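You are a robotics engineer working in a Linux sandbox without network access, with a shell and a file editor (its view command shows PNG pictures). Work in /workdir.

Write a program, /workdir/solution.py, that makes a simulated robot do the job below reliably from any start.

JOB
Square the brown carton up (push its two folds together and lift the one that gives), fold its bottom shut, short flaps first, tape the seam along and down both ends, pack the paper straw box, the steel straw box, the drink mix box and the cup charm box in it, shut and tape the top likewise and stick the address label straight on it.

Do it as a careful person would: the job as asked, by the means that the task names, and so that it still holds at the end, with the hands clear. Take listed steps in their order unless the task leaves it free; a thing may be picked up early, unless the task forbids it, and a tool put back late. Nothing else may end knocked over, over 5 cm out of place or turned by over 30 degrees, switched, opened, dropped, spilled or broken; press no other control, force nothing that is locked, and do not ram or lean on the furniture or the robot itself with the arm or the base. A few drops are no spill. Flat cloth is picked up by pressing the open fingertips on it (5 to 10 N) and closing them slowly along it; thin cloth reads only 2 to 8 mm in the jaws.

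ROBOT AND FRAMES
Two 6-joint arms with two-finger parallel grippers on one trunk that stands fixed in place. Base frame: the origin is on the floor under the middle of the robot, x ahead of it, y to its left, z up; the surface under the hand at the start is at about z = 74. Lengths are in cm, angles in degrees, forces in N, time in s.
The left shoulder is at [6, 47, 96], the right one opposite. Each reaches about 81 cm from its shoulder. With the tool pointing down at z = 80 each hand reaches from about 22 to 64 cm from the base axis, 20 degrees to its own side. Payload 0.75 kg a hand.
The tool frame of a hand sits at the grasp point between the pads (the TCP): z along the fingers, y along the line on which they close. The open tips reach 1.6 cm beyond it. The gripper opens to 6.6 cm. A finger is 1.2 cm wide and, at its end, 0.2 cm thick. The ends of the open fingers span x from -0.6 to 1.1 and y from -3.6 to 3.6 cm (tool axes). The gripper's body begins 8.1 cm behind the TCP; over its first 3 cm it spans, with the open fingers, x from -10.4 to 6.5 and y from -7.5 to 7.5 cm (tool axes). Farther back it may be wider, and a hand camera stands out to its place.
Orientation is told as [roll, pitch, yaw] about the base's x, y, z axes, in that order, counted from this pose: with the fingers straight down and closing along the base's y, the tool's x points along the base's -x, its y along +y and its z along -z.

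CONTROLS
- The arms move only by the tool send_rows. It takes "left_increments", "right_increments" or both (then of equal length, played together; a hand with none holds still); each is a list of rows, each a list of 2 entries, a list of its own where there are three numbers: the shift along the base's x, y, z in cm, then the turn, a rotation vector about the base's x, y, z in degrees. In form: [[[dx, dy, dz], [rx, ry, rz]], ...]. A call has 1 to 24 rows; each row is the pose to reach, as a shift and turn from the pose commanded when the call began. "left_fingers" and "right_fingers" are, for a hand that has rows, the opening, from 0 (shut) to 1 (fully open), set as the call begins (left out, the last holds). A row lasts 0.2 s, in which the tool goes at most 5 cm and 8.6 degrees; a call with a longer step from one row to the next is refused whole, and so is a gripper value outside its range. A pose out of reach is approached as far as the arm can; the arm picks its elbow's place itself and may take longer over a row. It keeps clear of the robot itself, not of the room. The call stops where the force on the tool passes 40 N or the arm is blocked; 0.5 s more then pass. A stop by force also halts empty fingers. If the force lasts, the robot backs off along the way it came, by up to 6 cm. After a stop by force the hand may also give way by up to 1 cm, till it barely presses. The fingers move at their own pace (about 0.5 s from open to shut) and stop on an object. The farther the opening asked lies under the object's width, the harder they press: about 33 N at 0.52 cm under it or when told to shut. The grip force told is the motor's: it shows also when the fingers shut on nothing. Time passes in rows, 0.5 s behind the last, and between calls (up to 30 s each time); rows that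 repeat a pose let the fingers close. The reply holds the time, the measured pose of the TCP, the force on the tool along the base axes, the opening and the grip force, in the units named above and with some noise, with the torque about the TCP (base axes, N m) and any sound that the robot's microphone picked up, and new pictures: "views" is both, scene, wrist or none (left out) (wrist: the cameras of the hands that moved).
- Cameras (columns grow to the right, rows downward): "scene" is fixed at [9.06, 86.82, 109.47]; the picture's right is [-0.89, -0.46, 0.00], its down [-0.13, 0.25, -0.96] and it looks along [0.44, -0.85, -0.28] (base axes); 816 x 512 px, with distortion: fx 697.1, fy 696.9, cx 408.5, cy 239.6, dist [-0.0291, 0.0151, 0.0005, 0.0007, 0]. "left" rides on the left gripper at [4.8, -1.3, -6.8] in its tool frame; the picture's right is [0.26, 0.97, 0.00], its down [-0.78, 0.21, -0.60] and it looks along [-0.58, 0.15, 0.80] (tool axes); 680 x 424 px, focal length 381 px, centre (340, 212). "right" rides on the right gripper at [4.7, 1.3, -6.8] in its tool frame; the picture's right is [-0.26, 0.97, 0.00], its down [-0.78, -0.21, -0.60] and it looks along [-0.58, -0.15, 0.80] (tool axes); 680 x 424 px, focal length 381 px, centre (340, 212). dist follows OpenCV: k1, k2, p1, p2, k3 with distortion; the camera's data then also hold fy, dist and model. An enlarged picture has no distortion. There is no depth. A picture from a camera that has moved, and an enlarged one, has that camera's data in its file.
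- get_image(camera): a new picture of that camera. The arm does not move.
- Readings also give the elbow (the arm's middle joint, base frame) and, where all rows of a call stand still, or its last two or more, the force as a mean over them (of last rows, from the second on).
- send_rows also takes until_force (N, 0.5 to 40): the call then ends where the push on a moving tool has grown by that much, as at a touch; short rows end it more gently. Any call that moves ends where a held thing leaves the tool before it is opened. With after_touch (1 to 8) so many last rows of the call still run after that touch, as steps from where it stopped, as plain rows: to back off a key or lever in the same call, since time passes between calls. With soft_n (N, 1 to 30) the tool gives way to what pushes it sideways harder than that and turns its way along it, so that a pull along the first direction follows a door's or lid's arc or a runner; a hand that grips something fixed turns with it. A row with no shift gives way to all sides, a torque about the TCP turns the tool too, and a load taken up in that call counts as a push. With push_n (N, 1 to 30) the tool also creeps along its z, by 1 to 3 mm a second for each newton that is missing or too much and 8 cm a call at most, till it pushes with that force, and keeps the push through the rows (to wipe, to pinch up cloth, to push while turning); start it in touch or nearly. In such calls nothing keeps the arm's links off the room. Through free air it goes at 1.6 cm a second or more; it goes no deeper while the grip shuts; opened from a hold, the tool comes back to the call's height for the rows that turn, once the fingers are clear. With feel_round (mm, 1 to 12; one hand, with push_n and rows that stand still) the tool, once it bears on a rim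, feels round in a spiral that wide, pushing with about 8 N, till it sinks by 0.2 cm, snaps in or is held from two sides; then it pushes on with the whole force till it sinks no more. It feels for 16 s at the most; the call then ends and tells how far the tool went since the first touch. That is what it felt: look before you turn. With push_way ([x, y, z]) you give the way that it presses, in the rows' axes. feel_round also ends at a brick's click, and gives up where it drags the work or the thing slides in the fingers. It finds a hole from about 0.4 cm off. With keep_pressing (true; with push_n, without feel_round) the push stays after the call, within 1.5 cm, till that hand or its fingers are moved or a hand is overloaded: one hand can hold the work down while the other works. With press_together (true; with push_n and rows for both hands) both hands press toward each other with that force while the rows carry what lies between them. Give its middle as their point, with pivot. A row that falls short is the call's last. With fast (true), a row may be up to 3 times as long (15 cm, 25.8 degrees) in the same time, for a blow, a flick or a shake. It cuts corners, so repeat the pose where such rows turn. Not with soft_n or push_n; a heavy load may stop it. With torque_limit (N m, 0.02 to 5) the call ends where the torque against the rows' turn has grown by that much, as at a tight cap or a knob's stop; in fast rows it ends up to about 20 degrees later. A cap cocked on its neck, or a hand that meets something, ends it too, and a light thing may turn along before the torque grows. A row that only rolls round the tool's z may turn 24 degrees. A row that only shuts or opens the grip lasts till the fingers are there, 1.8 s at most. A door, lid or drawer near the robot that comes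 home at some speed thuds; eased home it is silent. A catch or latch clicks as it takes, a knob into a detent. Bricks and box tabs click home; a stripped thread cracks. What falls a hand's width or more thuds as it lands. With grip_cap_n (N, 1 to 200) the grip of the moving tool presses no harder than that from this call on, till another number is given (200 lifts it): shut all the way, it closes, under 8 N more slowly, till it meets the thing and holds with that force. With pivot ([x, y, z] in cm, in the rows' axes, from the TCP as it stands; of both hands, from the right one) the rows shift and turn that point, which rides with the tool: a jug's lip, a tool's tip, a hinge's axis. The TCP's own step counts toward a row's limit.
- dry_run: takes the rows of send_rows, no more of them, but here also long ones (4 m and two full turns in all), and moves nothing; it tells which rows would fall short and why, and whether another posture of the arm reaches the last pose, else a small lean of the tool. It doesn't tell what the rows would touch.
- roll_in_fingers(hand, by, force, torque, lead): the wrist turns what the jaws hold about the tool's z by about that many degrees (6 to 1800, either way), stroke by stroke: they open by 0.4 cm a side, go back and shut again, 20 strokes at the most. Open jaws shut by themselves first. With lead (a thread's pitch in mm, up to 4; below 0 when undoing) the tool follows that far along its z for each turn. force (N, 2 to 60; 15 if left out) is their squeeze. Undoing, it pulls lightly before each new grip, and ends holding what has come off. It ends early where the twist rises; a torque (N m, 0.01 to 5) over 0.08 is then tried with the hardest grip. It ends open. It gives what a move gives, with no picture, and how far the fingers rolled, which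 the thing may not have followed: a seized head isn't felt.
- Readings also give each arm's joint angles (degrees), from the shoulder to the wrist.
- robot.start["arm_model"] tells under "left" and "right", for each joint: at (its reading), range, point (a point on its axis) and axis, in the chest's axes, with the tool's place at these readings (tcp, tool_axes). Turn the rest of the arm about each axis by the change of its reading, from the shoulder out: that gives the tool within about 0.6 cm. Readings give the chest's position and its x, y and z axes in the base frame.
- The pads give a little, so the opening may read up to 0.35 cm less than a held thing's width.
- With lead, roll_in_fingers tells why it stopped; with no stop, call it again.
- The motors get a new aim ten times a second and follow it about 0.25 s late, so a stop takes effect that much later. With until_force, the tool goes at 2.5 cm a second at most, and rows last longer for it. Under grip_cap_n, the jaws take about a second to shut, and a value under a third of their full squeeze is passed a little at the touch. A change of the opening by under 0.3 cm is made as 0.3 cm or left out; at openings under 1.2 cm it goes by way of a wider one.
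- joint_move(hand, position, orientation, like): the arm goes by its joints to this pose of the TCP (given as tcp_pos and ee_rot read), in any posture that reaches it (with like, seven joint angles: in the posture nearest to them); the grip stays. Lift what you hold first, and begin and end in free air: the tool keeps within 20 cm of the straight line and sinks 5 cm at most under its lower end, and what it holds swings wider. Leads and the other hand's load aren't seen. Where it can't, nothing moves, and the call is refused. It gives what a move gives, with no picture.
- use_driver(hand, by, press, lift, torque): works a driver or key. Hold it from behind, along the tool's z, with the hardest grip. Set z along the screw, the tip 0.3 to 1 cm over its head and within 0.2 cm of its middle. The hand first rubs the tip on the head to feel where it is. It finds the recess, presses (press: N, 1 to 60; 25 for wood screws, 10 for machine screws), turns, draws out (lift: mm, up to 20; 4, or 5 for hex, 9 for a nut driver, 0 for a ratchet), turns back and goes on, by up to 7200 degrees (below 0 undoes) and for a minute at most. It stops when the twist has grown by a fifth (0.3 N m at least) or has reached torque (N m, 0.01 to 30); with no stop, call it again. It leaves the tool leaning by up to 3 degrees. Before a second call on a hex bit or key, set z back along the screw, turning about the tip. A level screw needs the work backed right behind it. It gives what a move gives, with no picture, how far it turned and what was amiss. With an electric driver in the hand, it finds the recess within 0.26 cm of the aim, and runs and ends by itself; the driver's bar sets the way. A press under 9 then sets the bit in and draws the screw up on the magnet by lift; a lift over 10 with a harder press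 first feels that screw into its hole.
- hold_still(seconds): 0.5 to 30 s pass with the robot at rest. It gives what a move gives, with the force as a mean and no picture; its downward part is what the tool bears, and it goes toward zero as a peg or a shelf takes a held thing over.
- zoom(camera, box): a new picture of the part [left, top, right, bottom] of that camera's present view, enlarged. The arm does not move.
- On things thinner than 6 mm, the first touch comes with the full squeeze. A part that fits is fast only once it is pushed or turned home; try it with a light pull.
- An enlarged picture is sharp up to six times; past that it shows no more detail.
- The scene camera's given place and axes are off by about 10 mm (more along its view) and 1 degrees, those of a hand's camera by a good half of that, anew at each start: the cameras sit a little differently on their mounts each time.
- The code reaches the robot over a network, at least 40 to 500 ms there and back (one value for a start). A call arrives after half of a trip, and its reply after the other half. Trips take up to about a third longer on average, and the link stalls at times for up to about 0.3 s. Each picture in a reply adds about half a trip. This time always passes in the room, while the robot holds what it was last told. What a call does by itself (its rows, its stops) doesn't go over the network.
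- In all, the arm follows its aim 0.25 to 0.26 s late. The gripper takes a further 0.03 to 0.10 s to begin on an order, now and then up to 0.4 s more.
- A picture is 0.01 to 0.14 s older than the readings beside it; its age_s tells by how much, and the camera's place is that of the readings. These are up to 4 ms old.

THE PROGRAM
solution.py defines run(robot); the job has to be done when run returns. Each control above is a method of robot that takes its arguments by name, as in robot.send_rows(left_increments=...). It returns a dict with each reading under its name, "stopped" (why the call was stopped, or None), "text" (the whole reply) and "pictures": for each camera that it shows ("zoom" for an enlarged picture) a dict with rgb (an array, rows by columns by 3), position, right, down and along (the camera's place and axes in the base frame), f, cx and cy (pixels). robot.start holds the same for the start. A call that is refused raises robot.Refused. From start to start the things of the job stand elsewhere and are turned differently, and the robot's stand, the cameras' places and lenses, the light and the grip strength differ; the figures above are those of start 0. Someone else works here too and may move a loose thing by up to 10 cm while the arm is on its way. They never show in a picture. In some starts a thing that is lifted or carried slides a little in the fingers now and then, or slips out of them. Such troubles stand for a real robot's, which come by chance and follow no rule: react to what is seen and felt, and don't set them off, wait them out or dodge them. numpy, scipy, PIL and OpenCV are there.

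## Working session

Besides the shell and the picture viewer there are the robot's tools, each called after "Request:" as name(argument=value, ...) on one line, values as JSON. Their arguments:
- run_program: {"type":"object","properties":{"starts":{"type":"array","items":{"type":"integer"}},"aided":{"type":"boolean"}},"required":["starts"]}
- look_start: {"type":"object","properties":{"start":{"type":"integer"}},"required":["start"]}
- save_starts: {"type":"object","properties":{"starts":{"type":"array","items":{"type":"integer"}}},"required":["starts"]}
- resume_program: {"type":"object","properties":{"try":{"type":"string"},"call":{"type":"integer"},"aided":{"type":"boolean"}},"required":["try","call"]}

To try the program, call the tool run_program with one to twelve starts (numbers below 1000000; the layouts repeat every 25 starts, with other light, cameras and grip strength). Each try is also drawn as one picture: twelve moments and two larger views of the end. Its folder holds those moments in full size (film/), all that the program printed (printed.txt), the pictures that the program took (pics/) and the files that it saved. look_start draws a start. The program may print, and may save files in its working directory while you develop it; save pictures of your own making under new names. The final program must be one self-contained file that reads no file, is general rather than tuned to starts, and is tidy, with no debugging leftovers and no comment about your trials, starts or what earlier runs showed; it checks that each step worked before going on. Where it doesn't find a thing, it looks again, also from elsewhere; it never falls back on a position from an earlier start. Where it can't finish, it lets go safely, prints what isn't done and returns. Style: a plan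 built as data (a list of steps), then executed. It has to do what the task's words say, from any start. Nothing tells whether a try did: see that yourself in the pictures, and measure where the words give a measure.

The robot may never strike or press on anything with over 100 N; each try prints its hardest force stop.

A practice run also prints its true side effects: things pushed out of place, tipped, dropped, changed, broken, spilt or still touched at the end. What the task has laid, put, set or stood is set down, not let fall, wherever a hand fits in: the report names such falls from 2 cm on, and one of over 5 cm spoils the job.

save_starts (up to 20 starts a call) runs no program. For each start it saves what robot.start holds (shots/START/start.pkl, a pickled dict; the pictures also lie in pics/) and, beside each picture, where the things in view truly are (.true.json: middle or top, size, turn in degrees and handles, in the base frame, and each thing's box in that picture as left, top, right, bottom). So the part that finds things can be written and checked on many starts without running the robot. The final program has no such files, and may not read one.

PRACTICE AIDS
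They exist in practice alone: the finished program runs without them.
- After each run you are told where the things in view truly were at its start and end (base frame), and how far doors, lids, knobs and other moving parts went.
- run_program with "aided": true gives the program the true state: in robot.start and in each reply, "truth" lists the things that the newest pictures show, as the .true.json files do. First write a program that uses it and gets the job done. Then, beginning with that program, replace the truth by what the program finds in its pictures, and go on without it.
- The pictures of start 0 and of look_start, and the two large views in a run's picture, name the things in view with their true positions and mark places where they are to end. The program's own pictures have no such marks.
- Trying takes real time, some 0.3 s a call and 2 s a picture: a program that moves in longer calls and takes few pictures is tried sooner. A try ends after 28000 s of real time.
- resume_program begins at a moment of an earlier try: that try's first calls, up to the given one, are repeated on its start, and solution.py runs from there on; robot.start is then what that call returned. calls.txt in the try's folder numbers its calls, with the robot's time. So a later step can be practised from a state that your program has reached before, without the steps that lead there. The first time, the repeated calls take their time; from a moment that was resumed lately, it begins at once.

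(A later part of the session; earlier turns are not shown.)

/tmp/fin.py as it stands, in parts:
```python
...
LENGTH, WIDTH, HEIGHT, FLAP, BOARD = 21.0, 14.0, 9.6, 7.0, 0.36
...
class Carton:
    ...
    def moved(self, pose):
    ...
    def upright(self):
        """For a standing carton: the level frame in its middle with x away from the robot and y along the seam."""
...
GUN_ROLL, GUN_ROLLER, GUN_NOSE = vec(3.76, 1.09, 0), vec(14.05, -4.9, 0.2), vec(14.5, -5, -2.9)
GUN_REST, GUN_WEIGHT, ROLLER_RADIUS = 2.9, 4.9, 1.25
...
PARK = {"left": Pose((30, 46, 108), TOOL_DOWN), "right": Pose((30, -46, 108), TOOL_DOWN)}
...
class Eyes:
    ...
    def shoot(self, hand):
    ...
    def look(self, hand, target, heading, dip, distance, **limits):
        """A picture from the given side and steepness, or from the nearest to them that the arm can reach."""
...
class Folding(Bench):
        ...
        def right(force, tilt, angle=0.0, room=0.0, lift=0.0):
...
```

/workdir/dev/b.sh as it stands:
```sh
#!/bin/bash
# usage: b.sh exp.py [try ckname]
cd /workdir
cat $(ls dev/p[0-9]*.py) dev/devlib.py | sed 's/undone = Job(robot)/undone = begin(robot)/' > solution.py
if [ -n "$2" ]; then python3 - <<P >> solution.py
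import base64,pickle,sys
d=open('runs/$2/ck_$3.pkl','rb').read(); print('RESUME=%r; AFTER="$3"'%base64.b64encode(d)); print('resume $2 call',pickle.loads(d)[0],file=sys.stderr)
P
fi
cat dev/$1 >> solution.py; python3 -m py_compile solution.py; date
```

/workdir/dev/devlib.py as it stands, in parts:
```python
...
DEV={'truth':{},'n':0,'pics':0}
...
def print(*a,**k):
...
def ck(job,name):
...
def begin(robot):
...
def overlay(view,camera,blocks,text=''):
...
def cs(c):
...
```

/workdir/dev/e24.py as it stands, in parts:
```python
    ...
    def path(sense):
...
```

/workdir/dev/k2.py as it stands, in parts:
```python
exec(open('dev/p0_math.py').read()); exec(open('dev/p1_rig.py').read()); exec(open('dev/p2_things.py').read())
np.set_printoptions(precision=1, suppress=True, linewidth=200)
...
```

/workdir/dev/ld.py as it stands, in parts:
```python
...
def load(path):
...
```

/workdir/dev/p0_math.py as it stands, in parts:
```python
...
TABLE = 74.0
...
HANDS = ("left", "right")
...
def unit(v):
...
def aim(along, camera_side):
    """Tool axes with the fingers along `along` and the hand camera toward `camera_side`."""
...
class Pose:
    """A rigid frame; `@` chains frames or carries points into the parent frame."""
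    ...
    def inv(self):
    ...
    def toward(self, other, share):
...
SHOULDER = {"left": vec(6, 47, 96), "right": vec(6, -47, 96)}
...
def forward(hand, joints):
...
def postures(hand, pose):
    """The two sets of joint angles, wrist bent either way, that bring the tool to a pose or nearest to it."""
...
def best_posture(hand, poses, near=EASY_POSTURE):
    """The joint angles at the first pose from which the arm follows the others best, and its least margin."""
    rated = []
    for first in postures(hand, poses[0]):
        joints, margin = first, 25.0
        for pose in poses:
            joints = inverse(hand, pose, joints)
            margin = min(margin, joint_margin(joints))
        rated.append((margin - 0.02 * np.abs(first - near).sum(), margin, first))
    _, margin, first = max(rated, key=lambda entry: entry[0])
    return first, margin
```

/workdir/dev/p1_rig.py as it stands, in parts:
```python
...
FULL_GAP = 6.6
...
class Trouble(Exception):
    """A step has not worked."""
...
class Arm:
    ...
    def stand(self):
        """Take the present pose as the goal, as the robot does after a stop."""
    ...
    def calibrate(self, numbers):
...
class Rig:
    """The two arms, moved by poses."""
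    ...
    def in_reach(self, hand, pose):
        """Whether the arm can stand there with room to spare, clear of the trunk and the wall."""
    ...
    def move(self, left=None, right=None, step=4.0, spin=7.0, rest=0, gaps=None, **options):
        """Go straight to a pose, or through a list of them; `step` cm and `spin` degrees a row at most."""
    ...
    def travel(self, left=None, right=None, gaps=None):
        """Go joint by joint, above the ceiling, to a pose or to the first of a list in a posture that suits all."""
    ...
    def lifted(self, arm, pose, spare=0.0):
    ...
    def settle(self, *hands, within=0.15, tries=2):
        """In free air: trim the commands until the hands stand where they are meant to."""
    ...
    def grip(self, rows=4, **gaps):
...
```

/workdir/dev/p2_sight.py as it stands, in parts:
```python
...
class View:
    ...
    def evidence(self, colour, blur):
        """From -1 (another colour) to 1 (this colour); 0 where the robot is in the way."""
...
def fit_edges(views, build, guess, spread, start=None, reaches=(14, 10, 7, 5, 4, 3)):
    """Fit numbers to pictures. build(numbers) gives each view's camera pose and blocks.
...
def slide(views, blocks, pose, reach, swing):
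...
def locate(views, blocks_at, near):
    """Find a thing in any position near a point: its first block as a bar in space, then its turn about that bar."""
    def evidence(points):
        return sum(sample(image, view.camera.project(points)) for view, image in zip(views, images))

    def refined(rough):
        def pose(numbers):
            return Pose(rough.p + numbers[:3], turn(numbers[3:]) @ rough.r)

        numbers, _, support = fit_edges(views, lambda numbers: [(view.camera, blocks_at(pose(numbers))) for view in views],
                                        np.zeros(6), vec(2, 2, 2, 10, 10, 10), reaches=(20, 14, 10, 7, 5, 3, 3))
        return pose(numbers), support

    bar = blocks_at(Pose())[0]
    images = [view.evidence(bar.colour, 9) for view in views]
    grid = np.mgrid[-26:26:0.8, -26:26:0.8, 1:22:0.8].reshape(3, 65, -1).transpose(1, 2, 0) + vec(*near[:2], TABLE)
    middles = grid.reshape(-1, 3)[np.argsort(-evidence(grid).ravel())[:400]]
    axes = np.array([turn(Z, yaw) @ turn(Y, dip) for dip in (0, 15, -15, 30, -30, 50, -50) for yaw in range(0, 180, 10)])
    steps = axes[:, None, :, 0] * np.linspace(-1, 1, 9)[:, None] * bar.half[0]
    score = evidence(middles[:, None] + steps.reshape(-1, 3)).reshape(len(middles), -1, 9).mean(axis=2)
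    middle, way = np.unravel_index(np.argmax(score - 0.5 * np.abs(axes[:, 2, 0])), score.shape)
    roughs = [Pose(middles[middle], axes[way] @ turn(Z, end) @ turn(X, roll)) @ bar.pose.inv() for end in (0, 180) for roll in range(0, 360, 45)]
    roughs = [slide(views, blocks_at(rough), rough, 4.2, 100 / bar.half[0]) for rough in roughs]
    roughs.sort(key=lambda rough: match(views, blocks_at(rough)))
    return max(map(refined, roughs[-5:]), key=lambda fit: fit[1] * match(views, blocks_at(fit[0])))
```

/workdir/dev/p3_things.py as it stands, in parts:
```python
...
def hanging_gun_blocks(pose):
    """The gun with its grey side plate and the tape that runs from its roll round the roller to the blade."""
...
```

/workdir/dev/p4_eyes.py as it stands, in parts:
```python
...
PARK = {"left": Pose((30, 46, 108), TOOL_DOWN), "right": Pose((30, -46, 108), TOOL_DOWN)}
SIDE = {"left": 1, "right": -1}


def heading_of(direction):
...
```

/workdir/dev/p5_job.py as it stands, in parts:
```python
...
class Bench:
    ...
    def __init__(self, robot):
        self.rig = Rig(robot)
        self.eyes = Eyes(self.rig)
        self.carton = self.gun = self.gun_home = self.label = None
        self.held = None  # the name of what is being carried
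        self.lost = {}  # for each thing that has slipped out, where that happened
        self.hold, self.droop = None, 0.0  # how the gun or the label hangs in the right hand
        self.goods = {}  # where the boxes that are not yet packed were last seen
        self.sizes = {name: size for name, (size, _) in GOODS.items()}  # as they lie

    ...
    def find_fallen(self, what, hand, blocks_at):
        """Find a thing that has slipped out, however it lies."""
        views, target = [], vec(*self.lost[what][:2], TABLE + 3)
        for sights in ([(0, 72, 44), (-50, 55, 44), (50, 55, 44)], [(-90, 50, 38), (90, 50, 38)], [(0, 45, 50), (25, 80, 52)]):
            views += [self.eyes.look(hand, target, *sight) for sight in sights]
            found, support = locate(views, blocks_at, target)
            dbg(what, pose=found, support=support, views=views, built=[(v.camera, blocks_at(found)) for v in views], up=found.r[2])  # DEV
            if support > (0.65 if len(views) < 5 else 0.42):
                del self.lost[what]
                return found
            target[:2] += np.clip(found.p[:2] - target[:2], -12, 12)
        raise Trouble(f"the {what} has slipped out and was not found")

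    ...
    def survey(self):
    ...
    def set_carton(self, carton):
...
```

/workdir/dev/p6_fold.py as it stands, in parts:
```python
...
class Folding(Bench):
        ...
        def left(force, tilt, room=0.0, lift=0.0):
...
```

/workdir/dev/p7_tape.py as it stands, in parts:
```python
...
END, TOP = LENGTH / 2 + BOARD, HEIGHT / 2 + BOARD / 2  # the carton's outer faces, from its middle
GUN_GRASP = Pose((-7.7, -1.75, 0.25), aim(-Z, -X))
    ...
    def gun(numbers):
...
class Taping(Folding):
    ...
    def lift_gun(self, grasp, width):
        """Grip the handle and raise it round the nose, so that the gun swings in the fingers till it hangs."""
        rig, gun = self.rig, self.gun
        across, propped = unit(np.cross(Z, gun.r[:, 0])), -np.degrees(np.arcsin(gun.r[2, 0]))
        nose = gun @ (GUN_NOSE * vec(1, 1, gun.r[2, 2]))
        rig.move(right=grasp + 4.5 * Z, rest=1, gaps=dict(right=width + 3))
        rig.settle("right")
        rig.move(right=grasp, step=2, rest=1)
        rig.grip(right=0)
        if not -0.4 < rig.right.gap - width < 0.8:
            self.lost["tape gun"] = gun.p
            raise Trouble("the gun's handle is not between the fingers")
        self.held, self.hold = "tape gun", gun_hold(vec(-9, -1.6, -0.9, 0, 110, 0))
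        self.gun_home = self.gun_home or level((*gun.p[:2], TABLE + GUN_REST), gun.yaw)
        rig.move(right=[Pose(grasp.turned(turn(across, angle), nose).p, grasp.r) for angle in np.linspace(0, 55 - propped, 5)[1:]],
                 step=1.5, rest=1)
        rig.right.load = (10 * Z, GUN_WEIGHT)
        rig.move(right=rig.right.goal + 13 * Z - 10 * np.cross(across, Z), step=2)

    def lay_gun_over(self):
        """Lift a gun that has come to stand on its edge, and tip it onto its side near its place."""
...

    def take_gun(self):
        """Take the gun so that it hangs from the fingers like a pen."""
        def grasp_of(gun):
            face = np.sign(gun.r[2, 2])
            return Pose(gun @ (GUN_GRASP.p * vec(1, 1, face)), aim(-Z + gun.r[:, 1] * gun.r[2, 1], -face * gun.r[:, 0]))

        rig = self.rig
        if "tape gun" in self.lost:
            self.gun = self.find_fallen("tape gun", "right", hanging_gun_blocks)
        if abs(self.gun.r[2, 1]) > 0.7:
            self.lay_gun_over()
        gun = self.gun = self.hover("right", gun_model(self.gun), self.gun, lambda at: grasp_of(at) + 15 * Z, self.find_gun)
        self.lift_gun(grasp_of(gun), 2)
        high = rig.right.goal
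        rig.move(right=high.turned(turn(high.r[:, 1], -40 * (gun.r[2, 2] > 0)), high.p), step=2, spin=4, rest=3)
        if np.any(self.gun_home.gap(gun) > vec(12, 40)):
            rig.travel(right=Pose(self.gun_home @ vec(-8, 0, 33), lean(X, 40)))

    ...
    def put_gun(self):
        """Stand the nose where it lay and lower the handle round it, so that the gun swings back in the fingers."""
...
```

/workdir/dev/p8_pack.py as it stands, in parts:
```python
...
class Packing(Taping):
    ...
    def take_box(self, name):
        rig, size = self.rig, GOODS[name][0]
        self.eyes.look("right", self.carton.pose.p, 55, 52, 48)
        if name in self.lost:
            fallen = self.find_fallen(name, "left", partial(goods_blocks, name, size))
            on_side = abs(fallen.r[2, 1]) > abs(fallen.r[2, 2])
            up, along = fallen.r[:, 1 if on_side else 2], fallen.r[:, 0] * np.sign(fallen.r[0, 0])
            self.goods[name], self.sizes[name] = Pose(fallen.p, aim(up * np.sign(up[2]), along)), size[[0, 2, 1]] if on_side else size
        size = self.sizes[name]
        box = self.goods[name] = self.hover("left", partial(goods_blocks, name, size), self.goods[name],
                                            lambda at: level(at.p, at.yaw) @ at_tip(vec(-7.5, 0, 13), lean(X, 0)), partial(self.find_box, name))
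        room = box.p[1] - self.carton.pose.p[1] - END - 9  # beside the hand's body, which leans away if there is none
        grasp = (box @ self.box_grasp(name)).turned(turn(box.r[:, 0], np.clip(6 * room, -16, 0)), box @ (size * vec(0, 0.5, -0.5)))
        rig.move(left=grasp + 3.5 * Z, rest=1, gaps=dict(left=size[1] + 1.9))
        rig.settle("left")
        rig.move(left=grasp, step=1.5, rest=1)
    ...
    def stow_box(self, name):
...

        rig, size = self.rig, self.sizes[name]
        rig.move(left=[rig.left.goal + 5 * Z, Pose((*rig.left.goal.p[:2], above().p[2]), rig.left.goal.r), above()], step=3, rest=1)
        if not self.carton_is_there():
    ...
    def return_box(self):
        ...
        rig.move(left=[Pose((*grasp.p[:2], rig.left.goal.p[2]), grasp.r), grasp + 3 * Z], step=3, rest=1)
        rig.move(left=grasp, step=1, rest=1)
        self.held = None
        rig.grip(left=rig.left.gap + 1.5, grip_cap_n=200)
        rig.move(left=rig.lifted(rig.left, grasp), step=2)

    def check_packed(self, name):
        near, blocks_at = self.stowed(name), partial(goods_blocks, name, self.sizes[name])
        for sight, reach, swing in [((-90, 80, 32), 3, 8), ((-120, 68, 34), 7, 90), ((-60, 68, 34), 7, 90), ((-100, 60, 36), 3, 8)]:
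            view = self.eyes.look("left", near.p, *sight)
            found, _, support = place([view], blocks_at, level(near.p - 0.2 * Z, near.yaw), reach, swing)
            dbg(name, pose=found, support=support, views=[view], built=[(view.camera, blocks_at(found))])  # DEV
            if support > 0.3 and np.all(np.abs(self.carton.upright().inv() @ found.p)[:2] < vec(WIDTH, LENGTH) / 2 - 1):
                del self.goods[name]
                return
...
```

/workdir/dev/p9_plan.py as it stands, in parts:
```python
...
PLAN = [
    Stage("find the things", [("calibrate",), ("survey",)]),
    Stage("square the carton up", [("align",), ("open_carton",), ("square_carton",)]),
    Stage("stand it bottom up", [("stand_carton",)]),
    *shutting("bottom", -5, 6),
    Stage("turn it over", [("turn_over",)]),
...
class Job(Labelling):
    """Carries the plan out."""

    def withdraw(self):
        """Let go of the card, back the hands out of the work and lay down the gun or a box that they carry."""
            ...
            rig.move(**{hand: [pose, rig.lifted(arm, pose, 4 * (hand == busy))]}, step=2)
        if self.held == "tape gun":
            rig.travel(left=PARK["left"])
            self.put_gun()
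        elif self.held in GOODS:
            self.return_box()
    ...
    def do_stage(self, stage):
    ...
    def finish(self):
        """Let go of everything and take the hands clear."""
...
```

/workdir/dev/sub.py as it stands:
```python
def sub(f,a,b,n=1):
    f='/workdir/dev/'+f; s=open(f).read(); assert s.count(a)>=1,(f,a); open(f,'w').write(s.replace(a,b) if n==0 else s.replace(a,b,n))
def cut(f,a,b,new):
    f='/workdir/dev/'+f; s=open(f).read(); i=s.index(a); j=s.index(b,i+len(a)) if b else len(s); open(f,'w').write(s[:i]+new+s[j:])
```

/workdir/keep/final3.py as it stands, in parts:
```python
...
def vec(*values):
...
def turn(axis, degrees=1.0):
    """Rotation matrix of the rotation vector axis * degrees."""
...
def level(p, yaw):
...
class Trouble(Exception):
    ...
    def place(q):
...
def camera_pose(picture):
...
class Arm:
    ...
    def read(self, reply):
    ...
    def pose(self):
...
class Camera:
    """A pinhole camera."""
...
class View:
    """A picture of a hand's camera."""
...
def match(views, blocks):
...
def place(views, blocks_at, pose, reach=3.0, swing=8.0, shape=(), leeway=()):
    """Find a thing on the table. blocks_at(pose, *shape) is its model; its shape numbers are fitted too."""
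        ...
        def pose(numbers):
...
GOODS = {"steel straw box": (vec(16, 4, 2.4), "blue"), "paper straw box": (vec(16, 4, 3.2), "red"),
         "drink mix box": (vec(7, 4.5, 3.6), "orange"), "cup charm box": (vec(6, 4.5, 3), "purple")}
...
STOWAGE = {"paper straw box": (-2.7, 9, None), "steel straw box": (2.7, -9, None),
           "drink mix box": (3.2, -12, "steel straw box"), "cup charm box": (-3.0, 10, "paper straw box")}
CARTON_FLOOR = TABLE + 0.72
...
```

View /workdir/m.png

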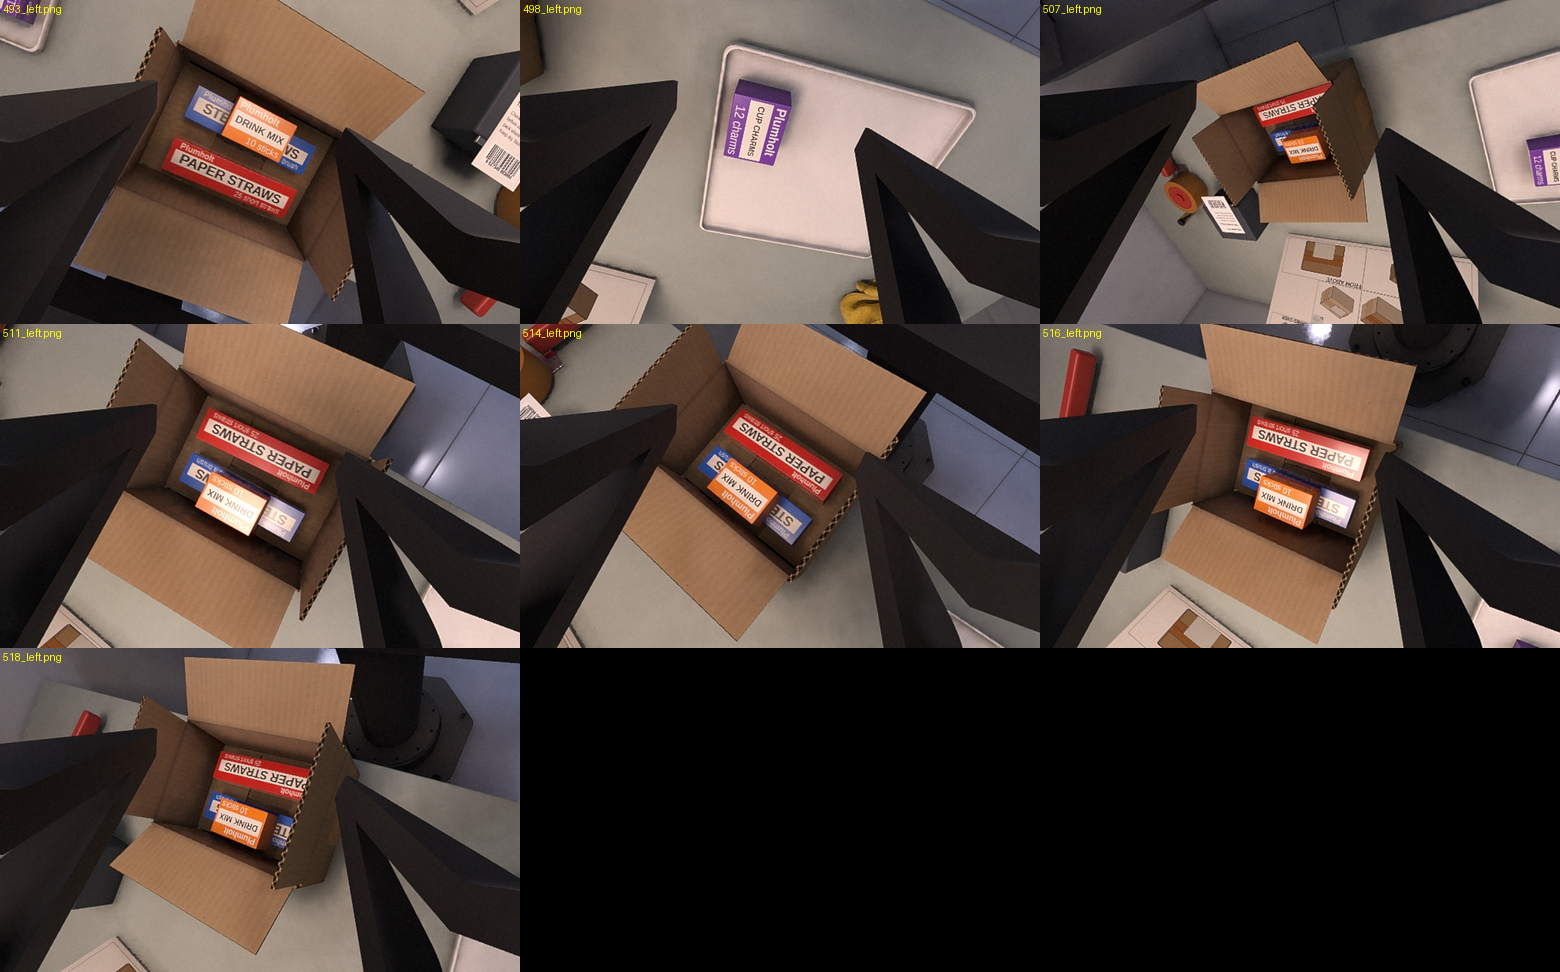

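```bash
cd /workdir && cat > dev/chk.py <<'E'
import sys,glob,json,os
exec(open('/workdir/keep/final3.py').read())
from PIL import Image
for d in sys.argv[1:]:
    L=[]
    for f in sorted(glob.glob(d+'/pics/*_left.json')):
        j=json.load(open(f)); p=j['position']; a=j['along']; n=int(os.path.basename(f).split('_')[0])
        if n>380 and n<640 and a[2]<-0.9 and 103<p[2]<113 and -8<p[1]<20 and 28<p[0]<48: L.append((n,f,j))
    for n,f,j in L:
        v=View(np.array(Image.open(f[:-5]+'.png').convert('RGB')),Camera(camera_pose(j),j['f'],vec(j['cx'],j['cy'])-.5),None)
        out=[]
        for name,(size,_) in GOODS.items():
            across,roll,under=STOWAGE[name]; h=CARTON_FLOOR+(GOODS[under][0][2] if under else 0)+size[2]/2
            t=v.camera.pose.p+(v.camera.pose.r@turn(X,6))[:,2]*32
            near=level((t[0],t[1],h),-90); b=partial(goods_blocks,name,size)
            fo,_,s=place([v],b,near,7,8); out.append(f"{name[:3]} {s:.2f}/{match([v],b(fo)):5.2f}")
        print(d[-4:],n,*out,sep=' | ',flush=True)
E
(timeout 170 python3 dev/chk.py runs/120_start3002 runs/120_start30{05,09,13,15} > /tmp/a.txt &  timeout 170 python3 dev/chk.py runs/120_start30{21,07,12,14,23} runs/117_start200{0,1} > /tmp/b.txt; wait); cat /tmp/a.txt /tmp/b.txt
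```

```text
3002 | 453 | ste 0.04/-0.05 | pap 0.79/ 0.88 | dri 0.05/ 0.14 | cup 0.08/-0.00
3002 | 474 | ste 0.67/ 0.52 | pap 0.67/ 0.86 | dri 0.06/-0.03 | cup 0.12/-0.02
3002 | 493 | ste 0.41/ 0.06 | pap 0.71/ 0.85 | dri 0.67/ 0.54 | cup 0.02/-0.06
3002 | 511 | ste 0.06/ 0.02 | pap 0.79/ 0.82 | dri 0.12/ 0.02 | cup 0.25/-0.20
3002 | 514 | ste 0.34/ 0.01 | pap 0.58/ 0.77 | dri 0.47/ 0.75 | cup 0.09/-0.01
3002 | 516 | ste 0.04/-0.04 | pap 0.14/ 0.48 | dri 0.44/ 0.65 | cup 0.27/-0.10
3002 | 518 | ste 0.04/ 0.01 | pap 0.46/ 0.65 | dri 0.39/ 0.66 | cup 0.08/ 0.06
3005 | 462 | ste 0.02/-0.05 | pap 0.74/ 0.71 | dri 0.04/-0.05 | cup 0.00/ 0.03
3005 | 481 | ste 0.51/ 0.38 | pap 0.67/ 0.88 | dri 0.02/-0.12 | cup 0.05/-0.15
3005 | 500 | ste 0.27/ 0.02 | pap 0.66/ 0.89 | dri 0.55/ 0.57 | cup 0.31/-0.20
3005 | 521 | ste 0.18/ 0.06 | pap 0.54/ 0.20 | dri 0.44/ 0.62 | cup 0.59/ 0.80
3009 | 466 | ste 0.01/-0.10 | pap 0.50/ 0.65 | dri 0.02/-0.06 | cup 0.04/-0.02
3009 | 485 | ste 0.65/ 0.32 | pap 0.70/ 0.87 | dri 0.00/-0.16 | cup 0.09/-0.07
3009 | 505 | ste 0.25/ 0.07 | pap 0.72/ 0.86 | dri 0.57/-0.00 | cup 0.08/-0.27
3009 | 527 | ste 0.07/-0.01 | pap 0.39/ 0.21 | dri 0.01/-0.08 | cup 0.59/ 0.86
3013 | 470 | ste 0.04/-0.12 | pap 0.64/ 0.71 | dri 0.11/ 0.01 | cup 0.03/-0.16
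3013 | 491 | ste 0.66/ 0.32 | pap 0.90/ 0.90 | dri 0.05/-0.11 | cup 0.05/-0.17
3013 | 511 | ste 0.23/ 0.04 | pap 0.88/ 0.87 | dri 0.63/ 0.40 | cup 0.08/-0.20
3013 | 532 | ste 0.16/-0.04 | pap 0.55/ 0.24 | dri 0.72/ 0.32 | cup 0.66/ 0.76
3015 | 468 | ste 0.06/-0.10 | pap 0.87/ 0.84 | dri 0.02/ 0.05 | cup 0.01/-0.11
3015 | 489 | ste 0.65/ 0.39 | pap 0.81/ 0.91 | dri 0.02/-0.15 | cup 0.13/-0.12
3015 | 510 | ste 0.25/ 0.09 | pap 0.80/ 0.90 | dri 0.66/ 0.54 | cup 0.14/-0.24
3015 | 532 | ste 0.15/-0.02 | pap 0.53/ 0.28 | dri 0.03/-0.02 | cup 0.56/ 0.78
3021 | 480 | ste 0.01/-0.06 | pap 0.47/ 0.74 | dri 0.01/ 0.05 | cup 0.01/ 0.04
3021 | 500 | ste 0.01/-0.10 | pap 0.64/ 0.83 | dri 0.03/-0.04 | cup 0.02/ 0.00
3021 | 504 | ste 0.05/-0.01 | pap 0.46/ 0.68 | dri 0.04/-0.13 | cup 0.07/-0.10
3021 | 533 | ste 0.55/ 0.33 | pap 0.70/ 0.85 | dri 0.00/-0.15 | cup 0.16/-0.15
3021 | 555 | ste 0.44/ 0.04 | pap 0.74/ 0.84 | dri 0.57/ 0.47 | cup 0.17/-0.15
3021 | 580 | ste 0.20/ 0.09 | pap 0.36/ 0.25 | dri 0.66/ 0.66 | cup 0.46/ 0.75
3007 | 464 | ste 0.05/-0.08 | pap 0.80/ 0.76 | dri 0.04/ 0.12 | cup 0.03/-0.04
3007 | 486 | ste 0.61/ 0.30 | pap 0.73/ 0.87 | dri 0.04/-0.04 | cup 0.02/-0.00
3007 | 507 | ste 0.19/ 0.06 | pap 0.72/ 0.87 | dri 0.75/ 0.48 | cup 0.04/-0.11
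3007 | 529 | ste 0.13/-0.01 | pap 0.51/ 0.28 | dri 0.05/ 0.06 | cup 0.69/ 0.84
3012 | 475 | ste 0.05/-0.11 | pap 0.57/ 0.85 | dri 0.04/ 0.02 | cup 0.02/-0.13
3012 | 496 | ste 0.69/ 0.46 | pap 0.69/ 0.88 | dri 0.08/-0.05 | cup 0.06/-0.21
3012 | 516 | ste 0.28/ 0.10 | pap 0.72/ 0.88 | dri 0.52/ 0.44 | cup 0.19/-0.25
3012 | 537 | ste 0.07/-0.08 | pap 0.40/ 0.27 | dri 0.02/-0.03 | cup 0.59/ 0.78
3014 | 455 | ste 0.01/-0.12 | pap 0.77/ 0.79 | dri 0.05/ 0.02 | cup 0.04/ 0.07
3014 | 476 | ste 0.67/ 0.37 | pap 0.62/ 0.81 | dri 0.01/-0.15 | cup 0.06/ 0.00
3014 | 493 | ste 0.36/ 0.03 | pap 0.65/ 0.82 | dri 0.81/ 0.60 | cup 0.06/-0.01
3014 | 514 | ste 0.08/ 0.02 | pap 0.49/ 0.27 | dri 0.68/ 0.31 | cup 0.57/ 0.86
3023 | 457 | ste 0.04/-0.13 | pap 0.46/ 0.45 | dri 0.08/ 0.02 | cup 0.07/-0.35
3023 | 475 | ste 0.52/ 0.32 | pap 0.71/ 0.87 | dri 0.01/-0.10 | cup 0.04/-0.17
3023 | 495 | ste 0.21/ 0.04 | pap 0.71/ 0.86 | dri 0.49/ 0.05 | cup 0.09/-0.27
3023 | 513 | ste 0.15/-0.01 | pap 0.35/ 0.11 | dri 0.03/-0.08 | cup 0.50/ 0.81
2000 | 468 | ste 0.07/-0.09 | pap 0.91/ 0.83 | dri 0.06/ 0.03 | cup 0.01/-0.09
2000 | 488 | ste 0.69/ 0.43 | pap 0.83/ 0.89 | dri 0.00/-0.11 | cup 0.05/-0.03
2000 | 508 | ste 0.20/ 0.09 | pap 0.86/ 0.90 | dri 0.66/ 0.58 | cup 0.05/-0.20
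2000 | 527 | ste 0.15/ 0.04 | pap 0.61/ 0.28 | dri 0.63/ 0.36 | cup 0.62/ 0.86
2001 | 473 | ste 0.02/-0.05 | pap 0.93/ 0.88 | dri 0.04/ 0.05 | cup 0.02/ 0.05
2001 | 493 | ste 0.06/ 0.02 | pap 0.79/ 0.78 | dri 0.02/ 0.05 | cup 0.02/ 0.06
2001 | 497 | ste 0.01/ 0.03 | pap 0.90/ 0.74 | dri 0.02/-0.02 | cup 0.05/ 0.01
2001 | 499 | ste 0.03/ 0.03 | pap 0.40/ 0.50 | dri 0.01/ 0.04 | cup 0.00/ 0.05
2001 | 525 | ste 0.75/ 0.49 | pap 0.87/ 0.89 | dri 0.10/-0.03 | cup 0.05/-0.05
2001 | 542 | ste 0.20/ 0.13 | pap 0.87/ 0.89 | dri 0.63/ 0.84 | cup 0.12/-0.04
2001 | 561 | ste 0.12/-0.03 | pap 0.65/ 0.32 | dri 0.74/ 0.78 | cup 0.71/ 0.90
```

```bash
cd /workdir && python3 - <<'E'
exec(open('/workdir/dev/sub.py').read())
sub('p8z_label.py','''        if self.held == "tape gun":
            rig.travel(left=PARK["left"])
            self.put_gun()
''','''        for hand in sorted(HANDS, key=lambda name: -rig.arms[name].goal.p[2]):  # the upper hand first, so that they do not meet
            if hand != busy:
                rig.travel(**{hand: PARK[hand]})
        if self.held == "tape gun":
            self.put_gun()
''') if 'def withdraw' in open('dev/p8z_label.py').read() else sub('p9_plan.py','''        if self.held == "tape gun":
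            rig.travel(left=PARK["left"])
            self.put_gun()
''','''        for hand in sorted(HANDS, key=lambda name: -rig.arms[name].goal.p[2]):  # the upper hand first, so that they do not meet
            if hand != busy:
                rig.travel(**{hand: PARK[hand]})
        if self.held == "tape gun":
            self.put_gun()
''')
sub('p5_job.py','''        views, target = [], vec(*self.lost[what][:2], TABLE + 3)
''','''        views, target = [], vec(*self.lost[what][:2], TABLE + 3)
        self.rig.travel(**{other: PARK[other] for other in HANDS if other != hand})
''')
sub('p5_job.py','''        self.lost = {}''','''        self.sent_off = None  # the box that has last been on its way into the carton
        self.lost = {}''')
sub('p8_pack.py','''        rig, size = self.rig, GOODS[name][0]
        self.eyes.look("right", self.carton.pose.p, 55, 52, 48)
''','''        rig, size, self.sent_off = self.rig, GOODS[name][0], None
''')
sub('p8_pack.py','''        size = self.sizes[name]
        box = self.goods''','''        self.eyes.look("right", self.carton.pose.p, 55, 52, 48)
        size = self.sizes[name]
        box = self.goods''')
sub('p8_pack.py','''        rig, size = self.rig, self.sizes[name]
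        rig.move(left=[rig.left.goal + 5 * Z''','''        rig, size, self.sent_off = self.rig, self.sizes[name], name
        rig.move(left=[rig.left.goal + 5 * Z''')
sub('p8_pack.py','''        rig.move(left=grasp, step=1, rest=1)
        self.held = None
''','''        rig.move(left=grasp, step=1, rest=1)
        self.held = self.sent_off = None
''')
sub('p8_pack.py','''    def check_packed(self, name):
''','''    def check_packed(self, name):
        """Both the box's outline and its colour have to show inside the carton."""
        if self.sent_off != name:
            raise Trouble(f"the {name} is still to be packed")
''')
sub('p8_pack.py','''            if support > 0.3 and np.all(np.abs(self.carton.upright().inv() @ found.p)[:2] < vec(WIDTH, LENGTH) / 2 - 1):
''','''            inside = np.all(np.abs(self.carton.upright().inv() @ found.p)[:2] < vec(WIDTH, LENGTH) / 2 - 1)
            if inside and support > max(0.3, 0.48 - match([view], blocks_at(found))):
''')
sub('p0_math.py','''    _, margin, first = max(rated''','''    if not rated:
        raise ValueError(f"the {hand} arm does not reach there")
    _, margin, first = max(rated''')
E
sed -n 95,148p dev/p0_math.py; grep -n "HAND_LENGTH =\|^GUN_" dev/p*.py; sed -n '/def lift_gun/,/def lay_gun_over/p' dev/p7_tape.py | head -8; ls runs/*/ck_*tape_seam.pkl | tail -3; sed -n '/def slide_carton/,/def fold_short/p' dev/p6_fold.py | head -50
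```

```text
    def gap(self, other):
        """Distance and angle to another pose."""
        return np.linalg.norm(other.p - self.p), np.linalg.norm(turn_vector(other.r @ self.r.T))

    @property
    def yaw(self):
        return atand(self.r[1, 0], self.r[0, 0])


def level(p, yaw):
    return Pose(p, turn(Z, yaw))


# ---------------------------------------------------------------- the arms' kinematics

SHOULDER = {"left": vec(6, 47, 96), "right": vec(6, -47, 96)}
MIRROR = {"left": vec(-1, 1, 1, -1, 1, -1), "right": np.ones(6)}
UPPER_ARM, FOREARM, HAND_LENGTH = vec(5.955, 0, 30), 30.0, 19.97
WRIST_ZERO = np.array([[0.0, 0, 1], [0, 1, 0], [-1, 0, 0]])
EASY_POSTURE = vec(30, 20, 90, 0, 70, 0)
JOINT_LOW, JOINT_HIGH = vec(-175, -104, 16, -175, -105, -175), vec(175, 70, 178, 175, 126, 175)


def forward(hand, joints):
    q = joints * MIRROR[hand]
    upper = turn(Z, q[0]) @ turn(Y, q[1])
    fore = upper @ turn(Y, q[2] - 90)
    tool = fore @ turn(X, q[3]) @ turn(Y, q[4]) @ turn(X, q[5]) @ WRIST_ZERO
    return Pose(SHOULDER[hand] + upper @ UPPER_ARM + FOREARM * fore[:, 0] + HAND_LENGTH * tool[:, 2], tool)


def postures(hand, pose):
    """The two sets of joint angles, wrist bent either way, that bring the tool to a pose or nearest to it."""
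    wrist = pose.p - HAND_LENGTH * pose.r[:, 2] - SHOULDER[hand]
    upper, span = np.linalg.norm(UPPER_ARM), np.linalg.norm(wrist)
    offset = atand(UPPER_ARM[0], UPPER_ARM[2])
    bend = np.degrees(np.arccos(np.clip((span**2 - upper**2 - FOREARM**2) / (2 * upper * FOREARM), -1, 1)))
    pitch = atand(np.hypot(wrist[0], wrist[1]), wrist[2]) - atand(FOREARM * sind(bend), upper + FOREARM * cosd(bend))
    arm = [atand(wrist[1], wrist[0]), pitch - offset, bend + offset]
    m = (turn(Z, arm[0]) @ turn(Y, arm[1] + arm[2] - 90)).T @ pose.r @ WRIST_ZERO.T
    roll, nod, spin = atand(m[1, 0], -m[2, 0]), atand(np.hypot(m[1, 0], m[2, 0]), m[0, 0]), atand(m[0, 1], m[0, 2])
    return [MIRROR[hand] * vec(*arm, *wrap(w)) for w in (vec(roll, nod, spin), vec(roll + 180, -nod, spin + 180))]


def inverse(hand, pose, near):
    """The joint angles for a tool pose that are reached from `near` without flipping the wrist."""
    return near + min((wrap(q - near) for q in postures(hand, pose)), key=lambda change: np.abs(change).sum())


def joint_margin(joints):
    """Degrees left to the nearest joint's end."""
    return min((joints - JOINT_LOW).min(), (JOINT_HIGH - joints).min())


dev/p0_math.py:112:UPPER_ARM, FOREARM, HAND_LENGTH = vec(5.955, 0, 30), 30.0, 19.97
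dev/p3_things.py:100:GUN_ROLL, GUN_ROLLER, GUN_NOSE = vec(3.76, 1.09, 0), vec(14.05, -4.9, 0.2), vec(14.5, -5, -2.9)
dev/p3_things.py:101:GUN_REST, GUN_WEIGHT, ROLLER_RADIUS = 2.9, 4.9, 1.25
dev/p7_tape.py:6:GUN_GRASP = Pose((-7.7, -1.75, 0.25), aim(-Z, -X))
    def lift_gun(self, grasp, width):
        """Grip the handle and raise it round the nose, so that the gun swings in the fingers till it hangs."""
        rig, gun = self.rig, self.gun
        across, propped = unit(np.cross(Z, gun.r[:, 0])), -np.degrees(np.arcsin(gun.r[2, 0]))
        nose = gun @ (GUN_NOSE * vec(1, 1, gun.r[2, 2]))
        rig.move(right=grasp + 4.5 * Z, rest=1, gaps=dict(right=width + 3))
        rig.settle("right")
        rig.move(right=grasp, step=2, rest=1)
runs/111_start319/ck_0614_tape_seam.pkl
runs/111_start324/ck_0241_tape_seam.pkl
runs/111_start324/ck_0619_tape_seam.pkl
```

Request:
save_starts(starts=[3018])

```text
shots/3018: start.pkl, pics/000_scene.true.json, pics/000_right.true.json, pics/000_left.true.json
```

```bash
cd /workdir && python3 - <<'E'
exec(open('/workdir/dev/sub.py').read())
sub('p0_math.py','''    if not rated:
        raise ValueError(f"the {hand} arm does not reach there")
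''','')
E
cat > dev/mkstate.py <<'E'
import glob,json,os,sys
from PIL import Image
exec(''.join(open(f).read() for f in sorted(glob.glob('/workdir/dev/p[0-9]*.py')))+open('/workdir/dev/devlib.py').read())
DEV['tofile']=0
os.makedirs('/tmp/st',exist_ok=True); os.chdir('/tmp/st')
D='/workdir/runs/120_start3018/pics/'
def pic(f):
    j=json.load(open(f)); j['rgb']=np.array(Image.open(f[:-5]+'.png').convert('RGB')); return j
files=[f for f in sorted(glob.glob(D+'*.json')) if 'true' not in f and not os.path.basename(f).startswith('000')]
class Fake:
    Refused=KeyError; start=pickle.load(open('/workdir/shots/3018/start.pkl','rb'))
    def get_image(s,camera):
        f=files.pop(0); assert camera in f,(f,camera); return {'pictures':{camera:pic(f)}}
def travel(s,left=None,right=None,gaps=None):
    for h,g in zip(HANDS,(left,right)):
        if g is not None:
            a=s.arms[h]; a.joints=best_posture(h,g if isinstance(g,list) else [g],a.joints)[0]; a.read_joints=a.joints-a.error; a.goal=forward(h,a.joints)
Rig.travel=travel
j=Job(Fake()); DEV['scene']={k:v for k,v in Fake.start['pictures']['scene'].items() if k!='rgb'}
j.calibrate(); j.survey()
n,stage,s=pickle.load(open('/workdir/runs/111_start324/ck_0241_tape_seam.pkl','rb'))
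class U(pickle.Unpickler):
    def persistent_load(s,n): return globals()[n]
o,_=U(io.BytesIO(s)).load()
print(cs(o.carton),o.carton.pose.r.round(2))
j.set_carton(o.carton.moved(Pose((38.0,-17.7,o.carton.pose.p[2]),o.carton.pose.r)))
j.gun_home=level((*j.gun.p[:2],TABLE+GUN_REST),j.gun.yaw); j.hold=o.hold; j.held='tape gun'
DEV['n']=255; DEV['stage']='tape the bottom'; ck(j,'slip'); os.system('cp ck_slip.pkl /workdir/runs/120_start3018/')
V=[]
for n in (335,337,339,341,343,346,350):
    files[:]=[D+f'{n}_right.json']; a=j.rig.right
    P=camera_pose(pic(files[0]))@a.mount.inv(); a.read_joints=max(postures('right',P),key=lambda q:q[4]*(1 if n<350 else -1))
    V.append(j.eyes.shoot('right'))
for idx,t in (((0,1,2),(38,-2)),((0,1,2,3,4),(38,8)),(range(7),(39,20)),((3,4,5,6),(39,20))):
    f,s=locate([V[k] for k in idx],hanging_gun_blocks,vec(*t,77)); print(list(idx),f.p,f.yaw,f.r[2],s)
E
time python3 dev/mkstate.py 2>&1 | cut -c1-220 | tail -22
```

```text
flat carton #0 sup=0.82 p=[44.2 -0.9 74. ] yaw=0.1
cal #0 sup=0.92 numbers=[-0.21 -0.3   0.86 -0.11  0.17  0.17 -0.82 -0.08  0.08  2.64 -0.47 -1.26 -0.28 -0.08  0.67 -0.08 -0.19 -0.09  0.57  0.24 -0.2  -1.51 -0.44  1.04 -0.01 -2.26 -0.  ]
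label #0 sup=0.87 p=[ 53.1 -26.6  81.5] yaw=4.7
tape gun #0 sup=0.68 p=[ 43.1 -43.1  76.9] yaw=4.4
steel straw box #0 sup=0.90 p=[42.9 36.7 75.6] yaw=2.4
paper straw box #0 sup=0.83 p=[42.6 43.8 76. ] yaw=2.6
drink mix box #0 sup=0.59 p=[48.6 29.5 76.2] yaw=2.5
cup charm box #0 sup=0.79 p=[38.2 29.  75.9] yaw=2.1
p=[ 37.5 -17.9  85.8] yaw=93 ez=-1.00 o=86 b=80,90,92,90 [[-0.05  1.    0.  ]
 [ 1.    0.05  0.  ]
 [ 0.    0.   -1.  ]]
[0, 1, 2] [ 28.25 -29.36  90.29] 12.099872627205125 [-0.03  0.04 -1.  ] 0.25934140732947814
[0, 1, 2, 3, 4] [40.2  24.77 81.66] -93.13703580590447 [ 0.24 -0.97 -0.07] 0.15417151742950777
[0, 1, 2, 3, 4, 5, 6] [52.71 46.95 76.71] 35.11708924070196 [-0.26  0.95 -0.14] 0.24917876757109048
[3, 4, 5, 6] [52.71 46.95 76.71] 35.12010042175265 [-0.26  0.95 -0.15] 0.2590444424614278
real	0m30.062s
user	0m38.332s
sys	0m0.870s
```

```bash
cd /workdir && cp -r dev keep/dev_before_bring && python3 - <<'E'
exec(open('/workdir/dev/sub.py').read())
cut('p2_sight.py','''    grid = np.mgrid[-26:26:0.8''','''    roughs = [slide(views''','''    grid = np.mgrid[-26:26:0.8, -26:26:0.8, 1:22:0.8].reshape(3, 65, -1).transpose(1, 2, 0) + vec(*near[:2], TABLE)
    grid, seen, roughs = grid.reshape(-1, 3), evidence(grid).ravel(), []
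    axes = np.array([turn(Z, yaw) @ turn(Y, dip) for dip in (0, 15, -15, 30, -30, 50, -50) for yaw in range(0, 180, 10)])
    steps = axes[:, None, :, 0] * np.linspace(-1, 1, 9)[:, None] * bar.half[0]
    while not roughs or len(roughs) < 48 and seen.max() > 0:  # up to three bars, as other things may have the same colour
        middles = grid[np.argsort(-seen)[:400]]
        score = evidence(middles[:, None] + steps.reshape(-1, 3)).reshape(len(middles), -1, 9).mean(axis=2)
        middle, way = np.unravel_index(np.argmax(score - 0.5 * np.abs(axes[:, 2, 0])), score.shape)
        found = Pose(middles[middle], axes[way])
        roughs += [found @ Pose(r=turn(Z, end) @ turn(X, roll)) @ bar.pose.inv() for end in (0, 180) for roll in range(0, 360, 45)]
        seen[np.all(np.abs(found.inv() @ grid) < vec(12, 4, 4), axis=1)] = -len(views)
''')
cut('p5_job.py','''        views, target = [], vec(*self.lost''','''            found, support = locate''','''        views, target = [], vec(*self.lost[what][:2], TABLE + 3)
        around, sideways, ahead = [(0, 72, 44), (-50, 55, 44), (50, 55, 44)], [(-90, 50, 38), (90, 50, 38)], [(0, 45, 50), (25, 80, 52)]
        for sights in (around, sideways, ahead, around):
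            hand = hand if SIDE[hand] * target[1] > -6 else OTHER[hand]
            self.rig.travel(**{OTHER[hand]: PARK[OTHER[hand]]})
            views = views[-5:] + [self.eyes.look(hand, target, *sight) for sight in sights]
''')
sub('p5_job.py','''                del self.lost[what]
                return found''','''                del self.lost[what]
                self.rig.travel(**{hand: PARK[hand]})
                return found''')
sub('p4_eyes.py','''SIDE = {"left": 1, "right": -1}
''','''SIDE = {"left": 1, "right": -1}
OTHER = {"left": "right", "right": "left"}
''')
sub('p7_tape.py','''    def take_gun(self):''','''    def bring_gun(self):
        """Draw a gun that lies beyond the right hand's reach to the middle with the left, its nose sliding on the table."""
        def way(grasp):
            return [grasp + 12 * Z] + [gun.toward(middle, share) @ gun.inv() @ grasp + 3 * Z for share in np.linspace(0, 1, 9)]

        rig, gun = self.rig, self.gun
        across, width = (gun.r[:, 2], 3.2) if abs(gun.r[2, 1]) > 0.7 else (gun.r[:, 1], 2)
        middle = level((32, self.carton.pose.p[1] + END + 9.5, (gun @ GUN_GRASP.p)[2]), -gun.yaw) @ Pose(r=gun.r) @ Pose(-GUN_GRASP.p)
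        grasps = [Pose(gun @ GUN_GRASP.p, aim(across * across[2] - Z, sign * np.cross(Z, across))) for sign in (1, -1)]
        grasp = max(grasps, key=lambda pose: best_posture("left", way(pose))[1])
        if not rig.in_reach("left", grasp):
            raise Trouble("the gun lies out of reach")
        rig.travel(left=way(grasp), gaps=dict(left=FULL_GAP))
        self.grip_gun("left", grasp, width)
        rig.move(left=way(grasp)[1:], step=1.2, spin=4)
        rig.move(left=Pose((*rig.left.goal.p[:2], TABLE + 4), rig.left.goal.r), step=1, rest=1)
        self.lost["tape gun"] = middle.p
        rig.grip(left=FULL_GAP)
        rig.move(left=rig.lifted(rig.left, rig.left.goal), step=2)
        self.gun = self.find_fallen("tape gun", "right", hanging_gun_blocks)

    def take_gun(self):''')
cut('p7_tape.py','''    def lift_gun(self''','''        self.held, self.hold = "tape gun", gun_hold''','''    def grip_gun(self, hand, grasp, width):
        """Come down on the handle from above and shut the fingers on it."""
        rig = self.rig
        rig.move(**{hand: grasp + 4.5 * Z}, rest=1, gaps={hand: width + 3})
        rig.settle(hand)
        rig.move(**{hand: grasp}, step=2, rest=1)
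        rig.grip(**{hand: 0})
        if not -0.4 < rig.arms[hand].gap - width < 0.8:
            self.lost["tape gun"] = self.gun.p
            raise Trouble("the gun's handle is not between the fingers")

    def lift_gun(self, grasp, width):
        """Grip the handle and raise it round the nose, so that the gun swings in the fingers till it hangs."""
        rig, gun = self.rig, self.gun
        across, propped = unit(np.cross(Z, gun.r[:, 0])), -np.degrees(np.arcsin(gun.r[2, 0]))
        nose = gun @ (GUN_NOSE * vec(1, 1, gun.r[2, 2]))
        self.grip_gun("right", grasp, width)
''')
sub('p7_tape.py','''        if abs(self.gun.r[2, 1]) > 0.7:
            self.lay_gun_over()''','''        handle = self.gun @ GUN_GRASP.p
        if handle[1] > 0 and np.linalg.norm((handle - SHOULDER["right"])[:2]) > 59:
            self.bring_gun()
        if abs(self.gun.r[2, 1]) > 0.7:
            self.lay_gun_over()''')
sub('p7_tape.py','''        self.grip_gun("left", grasp, width)
''','''        self.grip_gun("left", grasp, width)
        self.lost["tape gun"] = middle.p
''')
sub('p7_tape.py','''        self.lost["tape gun"] = middle.p
        rig.grip(left=FULL_GAP)''','''        rig.grip(left=FULL_GAP)''')
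E
time python3 dev/mkstate.py 2>&1 | cut -c1-220 | tail -4
cat > dev/q5.py <<'E'
DEV['quiet']=0.; DEV['tofile']=0
def run(robot):
    j=begin(robot); DEV['skip_to']=None
    for a in j.rig.arms.values(): a.stand()
    j.rig.right.load=(10*Z,GUN_WEIGHT); j.rig.heard=''
    stage=[s for s in PLAN if s.name=='tape the bottom'][0]
    first=[True]; real=j.works
    def works(steps):
        if first: first.pop(); return False
        return real(steps)
    j.works=works
    print('result',j.do_stage(stage)); j.finish()
E
dev/b.sh q5.py 120_start3018 slip
```

```text
[0, 1, 2] [ 28.25 -29.36  90.29] 12.099872627205125 [-0.03  0.04 -1.  ] 0.25934140732947814
[0, 1, 2, 3, 4] [40.2  24.77 81.66] -93.13703580590447 [ 0.24 -0.97 -0.07] 0.15417151742950777
[0, 1, 2, 3, 4, 5, 6] [52.71 46.95 76.71] 35.11708924070196 [-0.26  0.95 -0.14] 0.24917876757109048
[3, 4, 5, 6] [52.71 46.95 76.71] 35.12010042175265 [-0.26  0.95 -0.15] 0.2590444424614278
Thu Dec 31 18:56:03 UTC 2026
real	0m47.712s
user	1m6.610s
sys	0m1.412s
resume 120_start3018 call 255
```

```bash
cd /workdir && python3 - <<'E'
s=open('dev/mkstate.py').read()
i=s.index('for idx,t in')
open('dev/mk2.py','w').write(s[:i]+'''
pickle.dump([(v.rgb,v.camera.pose.p,v.camera.pose.r,v.camera.focus,v.camera.centre,v.white) for v in V],open('/tmp/st/V.pkl','wb'))
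''')
E
python3 dev/mk2.py >/dev/null; cat > dev/loc.py <<'E'
import glob,json,os,sys
exec(''.join(open(f).read() for f in sorted(glob.glob('/workdir/dev/p[0-9]*.py')))+open('/workdir/dev/devlib.py').read())
V=[View(a,Camera(Pose(p,r),f,c),w) for a,p,r,f,c,w in pickle.load(open('/tmp/st/V.pkl','rb'))][3:]
best=None
for pitch in (0,8,16):
  for roll in (-110,-90,-70):
    rough=Pose((40.7,25.7,79.5),turn(Z,-96)@turn(Y,-pitch)@turn(X,roll))
    pose=lambda n:Pose(rough.p+n[:3],turn(n[3:])@rough.r)
    n,_,s=fit_edges(V,lambda n:[(v.camera,hanging_gun_blocks(pose(n))) for v in V],np.zeros(6),vec(2,2,2,10,10,10),reaches=(20,14,10,7,5,3,3))
    m=match(V,hanging_gun_blocks(pose(n))); print(pitch,roll,pose(n).p,pose(n).r[2],round(s,2),round(m,2),round(match(V,hanging_gun_blocks(rough)),2))
    if best is None or s>best[0]: best=(s,pose(n))
f,s=locate(V,hanging_gun_blocks,vec(39,20,77)); print(f.p,s,match(V,hanging_gun_blocks(f)))
ims=[overlay(v,v.camera,hanging_gun_blocks(best[1])) for v in V]
cv2.imwrite('/workdir/m.png',cv2.resize(np.vstack([np.hstack(ims[:2]),np.hstack(ims[2:])]),None,fx=.75,fy=.75)[:,:,::-1])
E
python3 dev/loc.py; sed -n '/^def gun_blocks/,/^def gun_model/p' dev/p3_things.py
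```

```text
0 -110 [40.34 25.53 80.34] [-0.   -1.   -0.02] 0.25 0.92 0.75
0 -90 [40.58 25.52 79.95] [ 0.02 -1.    0.07] 0.23 1.04 0.82
0 -70 [40.59 25.79 79.92] [ 0.04 -1.    0.07] 0.24 1.1 0.47
8 -110 [40.69 25.96 79.12] [ 0.23 -0.97 -0.07] 0.37 1.12 0.83
8 -90 [40.98 25.89 78.97] [ 0.22 -0.97  0.07] 0.34 1.14 1.12
8 -70 [41.02 25.93 78.95] [ 0.21 -0.97  0.09] 0.35 1.13 0.64
16 -110 [40.81 25.86 79.17] [ 0.24 -0.97  0.04] 0.36 1.17 0.71
16 -90 [40.98 25.87 78.96] [ 0.22 -0.97  0.06] 0.33 1.12 1.13
16 -70 [41.02 25.88 78.94] [ 0.22 -0.97  0.08] 0.34 1.13 0.64
[52.71 46.95 76.71] 0.2590444424614278 0.7399098317771567
def gun_blocks(pose, roll="card"):
    """The gun lies on its side: x from the handle to the nose, y from the roller to the tape roll."""
    axle = pose @ Pose(GUN_ROLL)
    handle = Block(pose, (-15.05, -2.7, -1.6), (-2.1, -0.68, 1.6), "red")
    return [handle] + disc(axle, 5.42, -2.15, 2.65, roll) + disc(axle, 3.8, -2.25, 2.75, "red")


def hanging_gun_blocks(pose):
    """The gun with its grey side plate and the tape that runs from its roll round the roller to the blade."""
    def ribbon(first, last):
        length, heading = np.linalg.norm(last - first), atand(*(last - first)[::-1])
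        return Block(pose @ level((*first, 0), heading), (0, -0.05, -2.15), (length, 0.05, 2.65), "tape")

    plate = [Block(pose, (-2.6, -3.4, -3), (7, 2, -2.35), None), Block(pose @ level((6, -0.7, 0), -28), (0, -2.2, -3), (10, 2, -2.35), None)]
    return gun_blocks(pose, "tape") + plate + [ribbon(vec(8.64, 3.44), vec(12.92, -5.44)), ribbon(vec(15, -4), vec(12.6, -2.1))]


def gun_model(pose):
```

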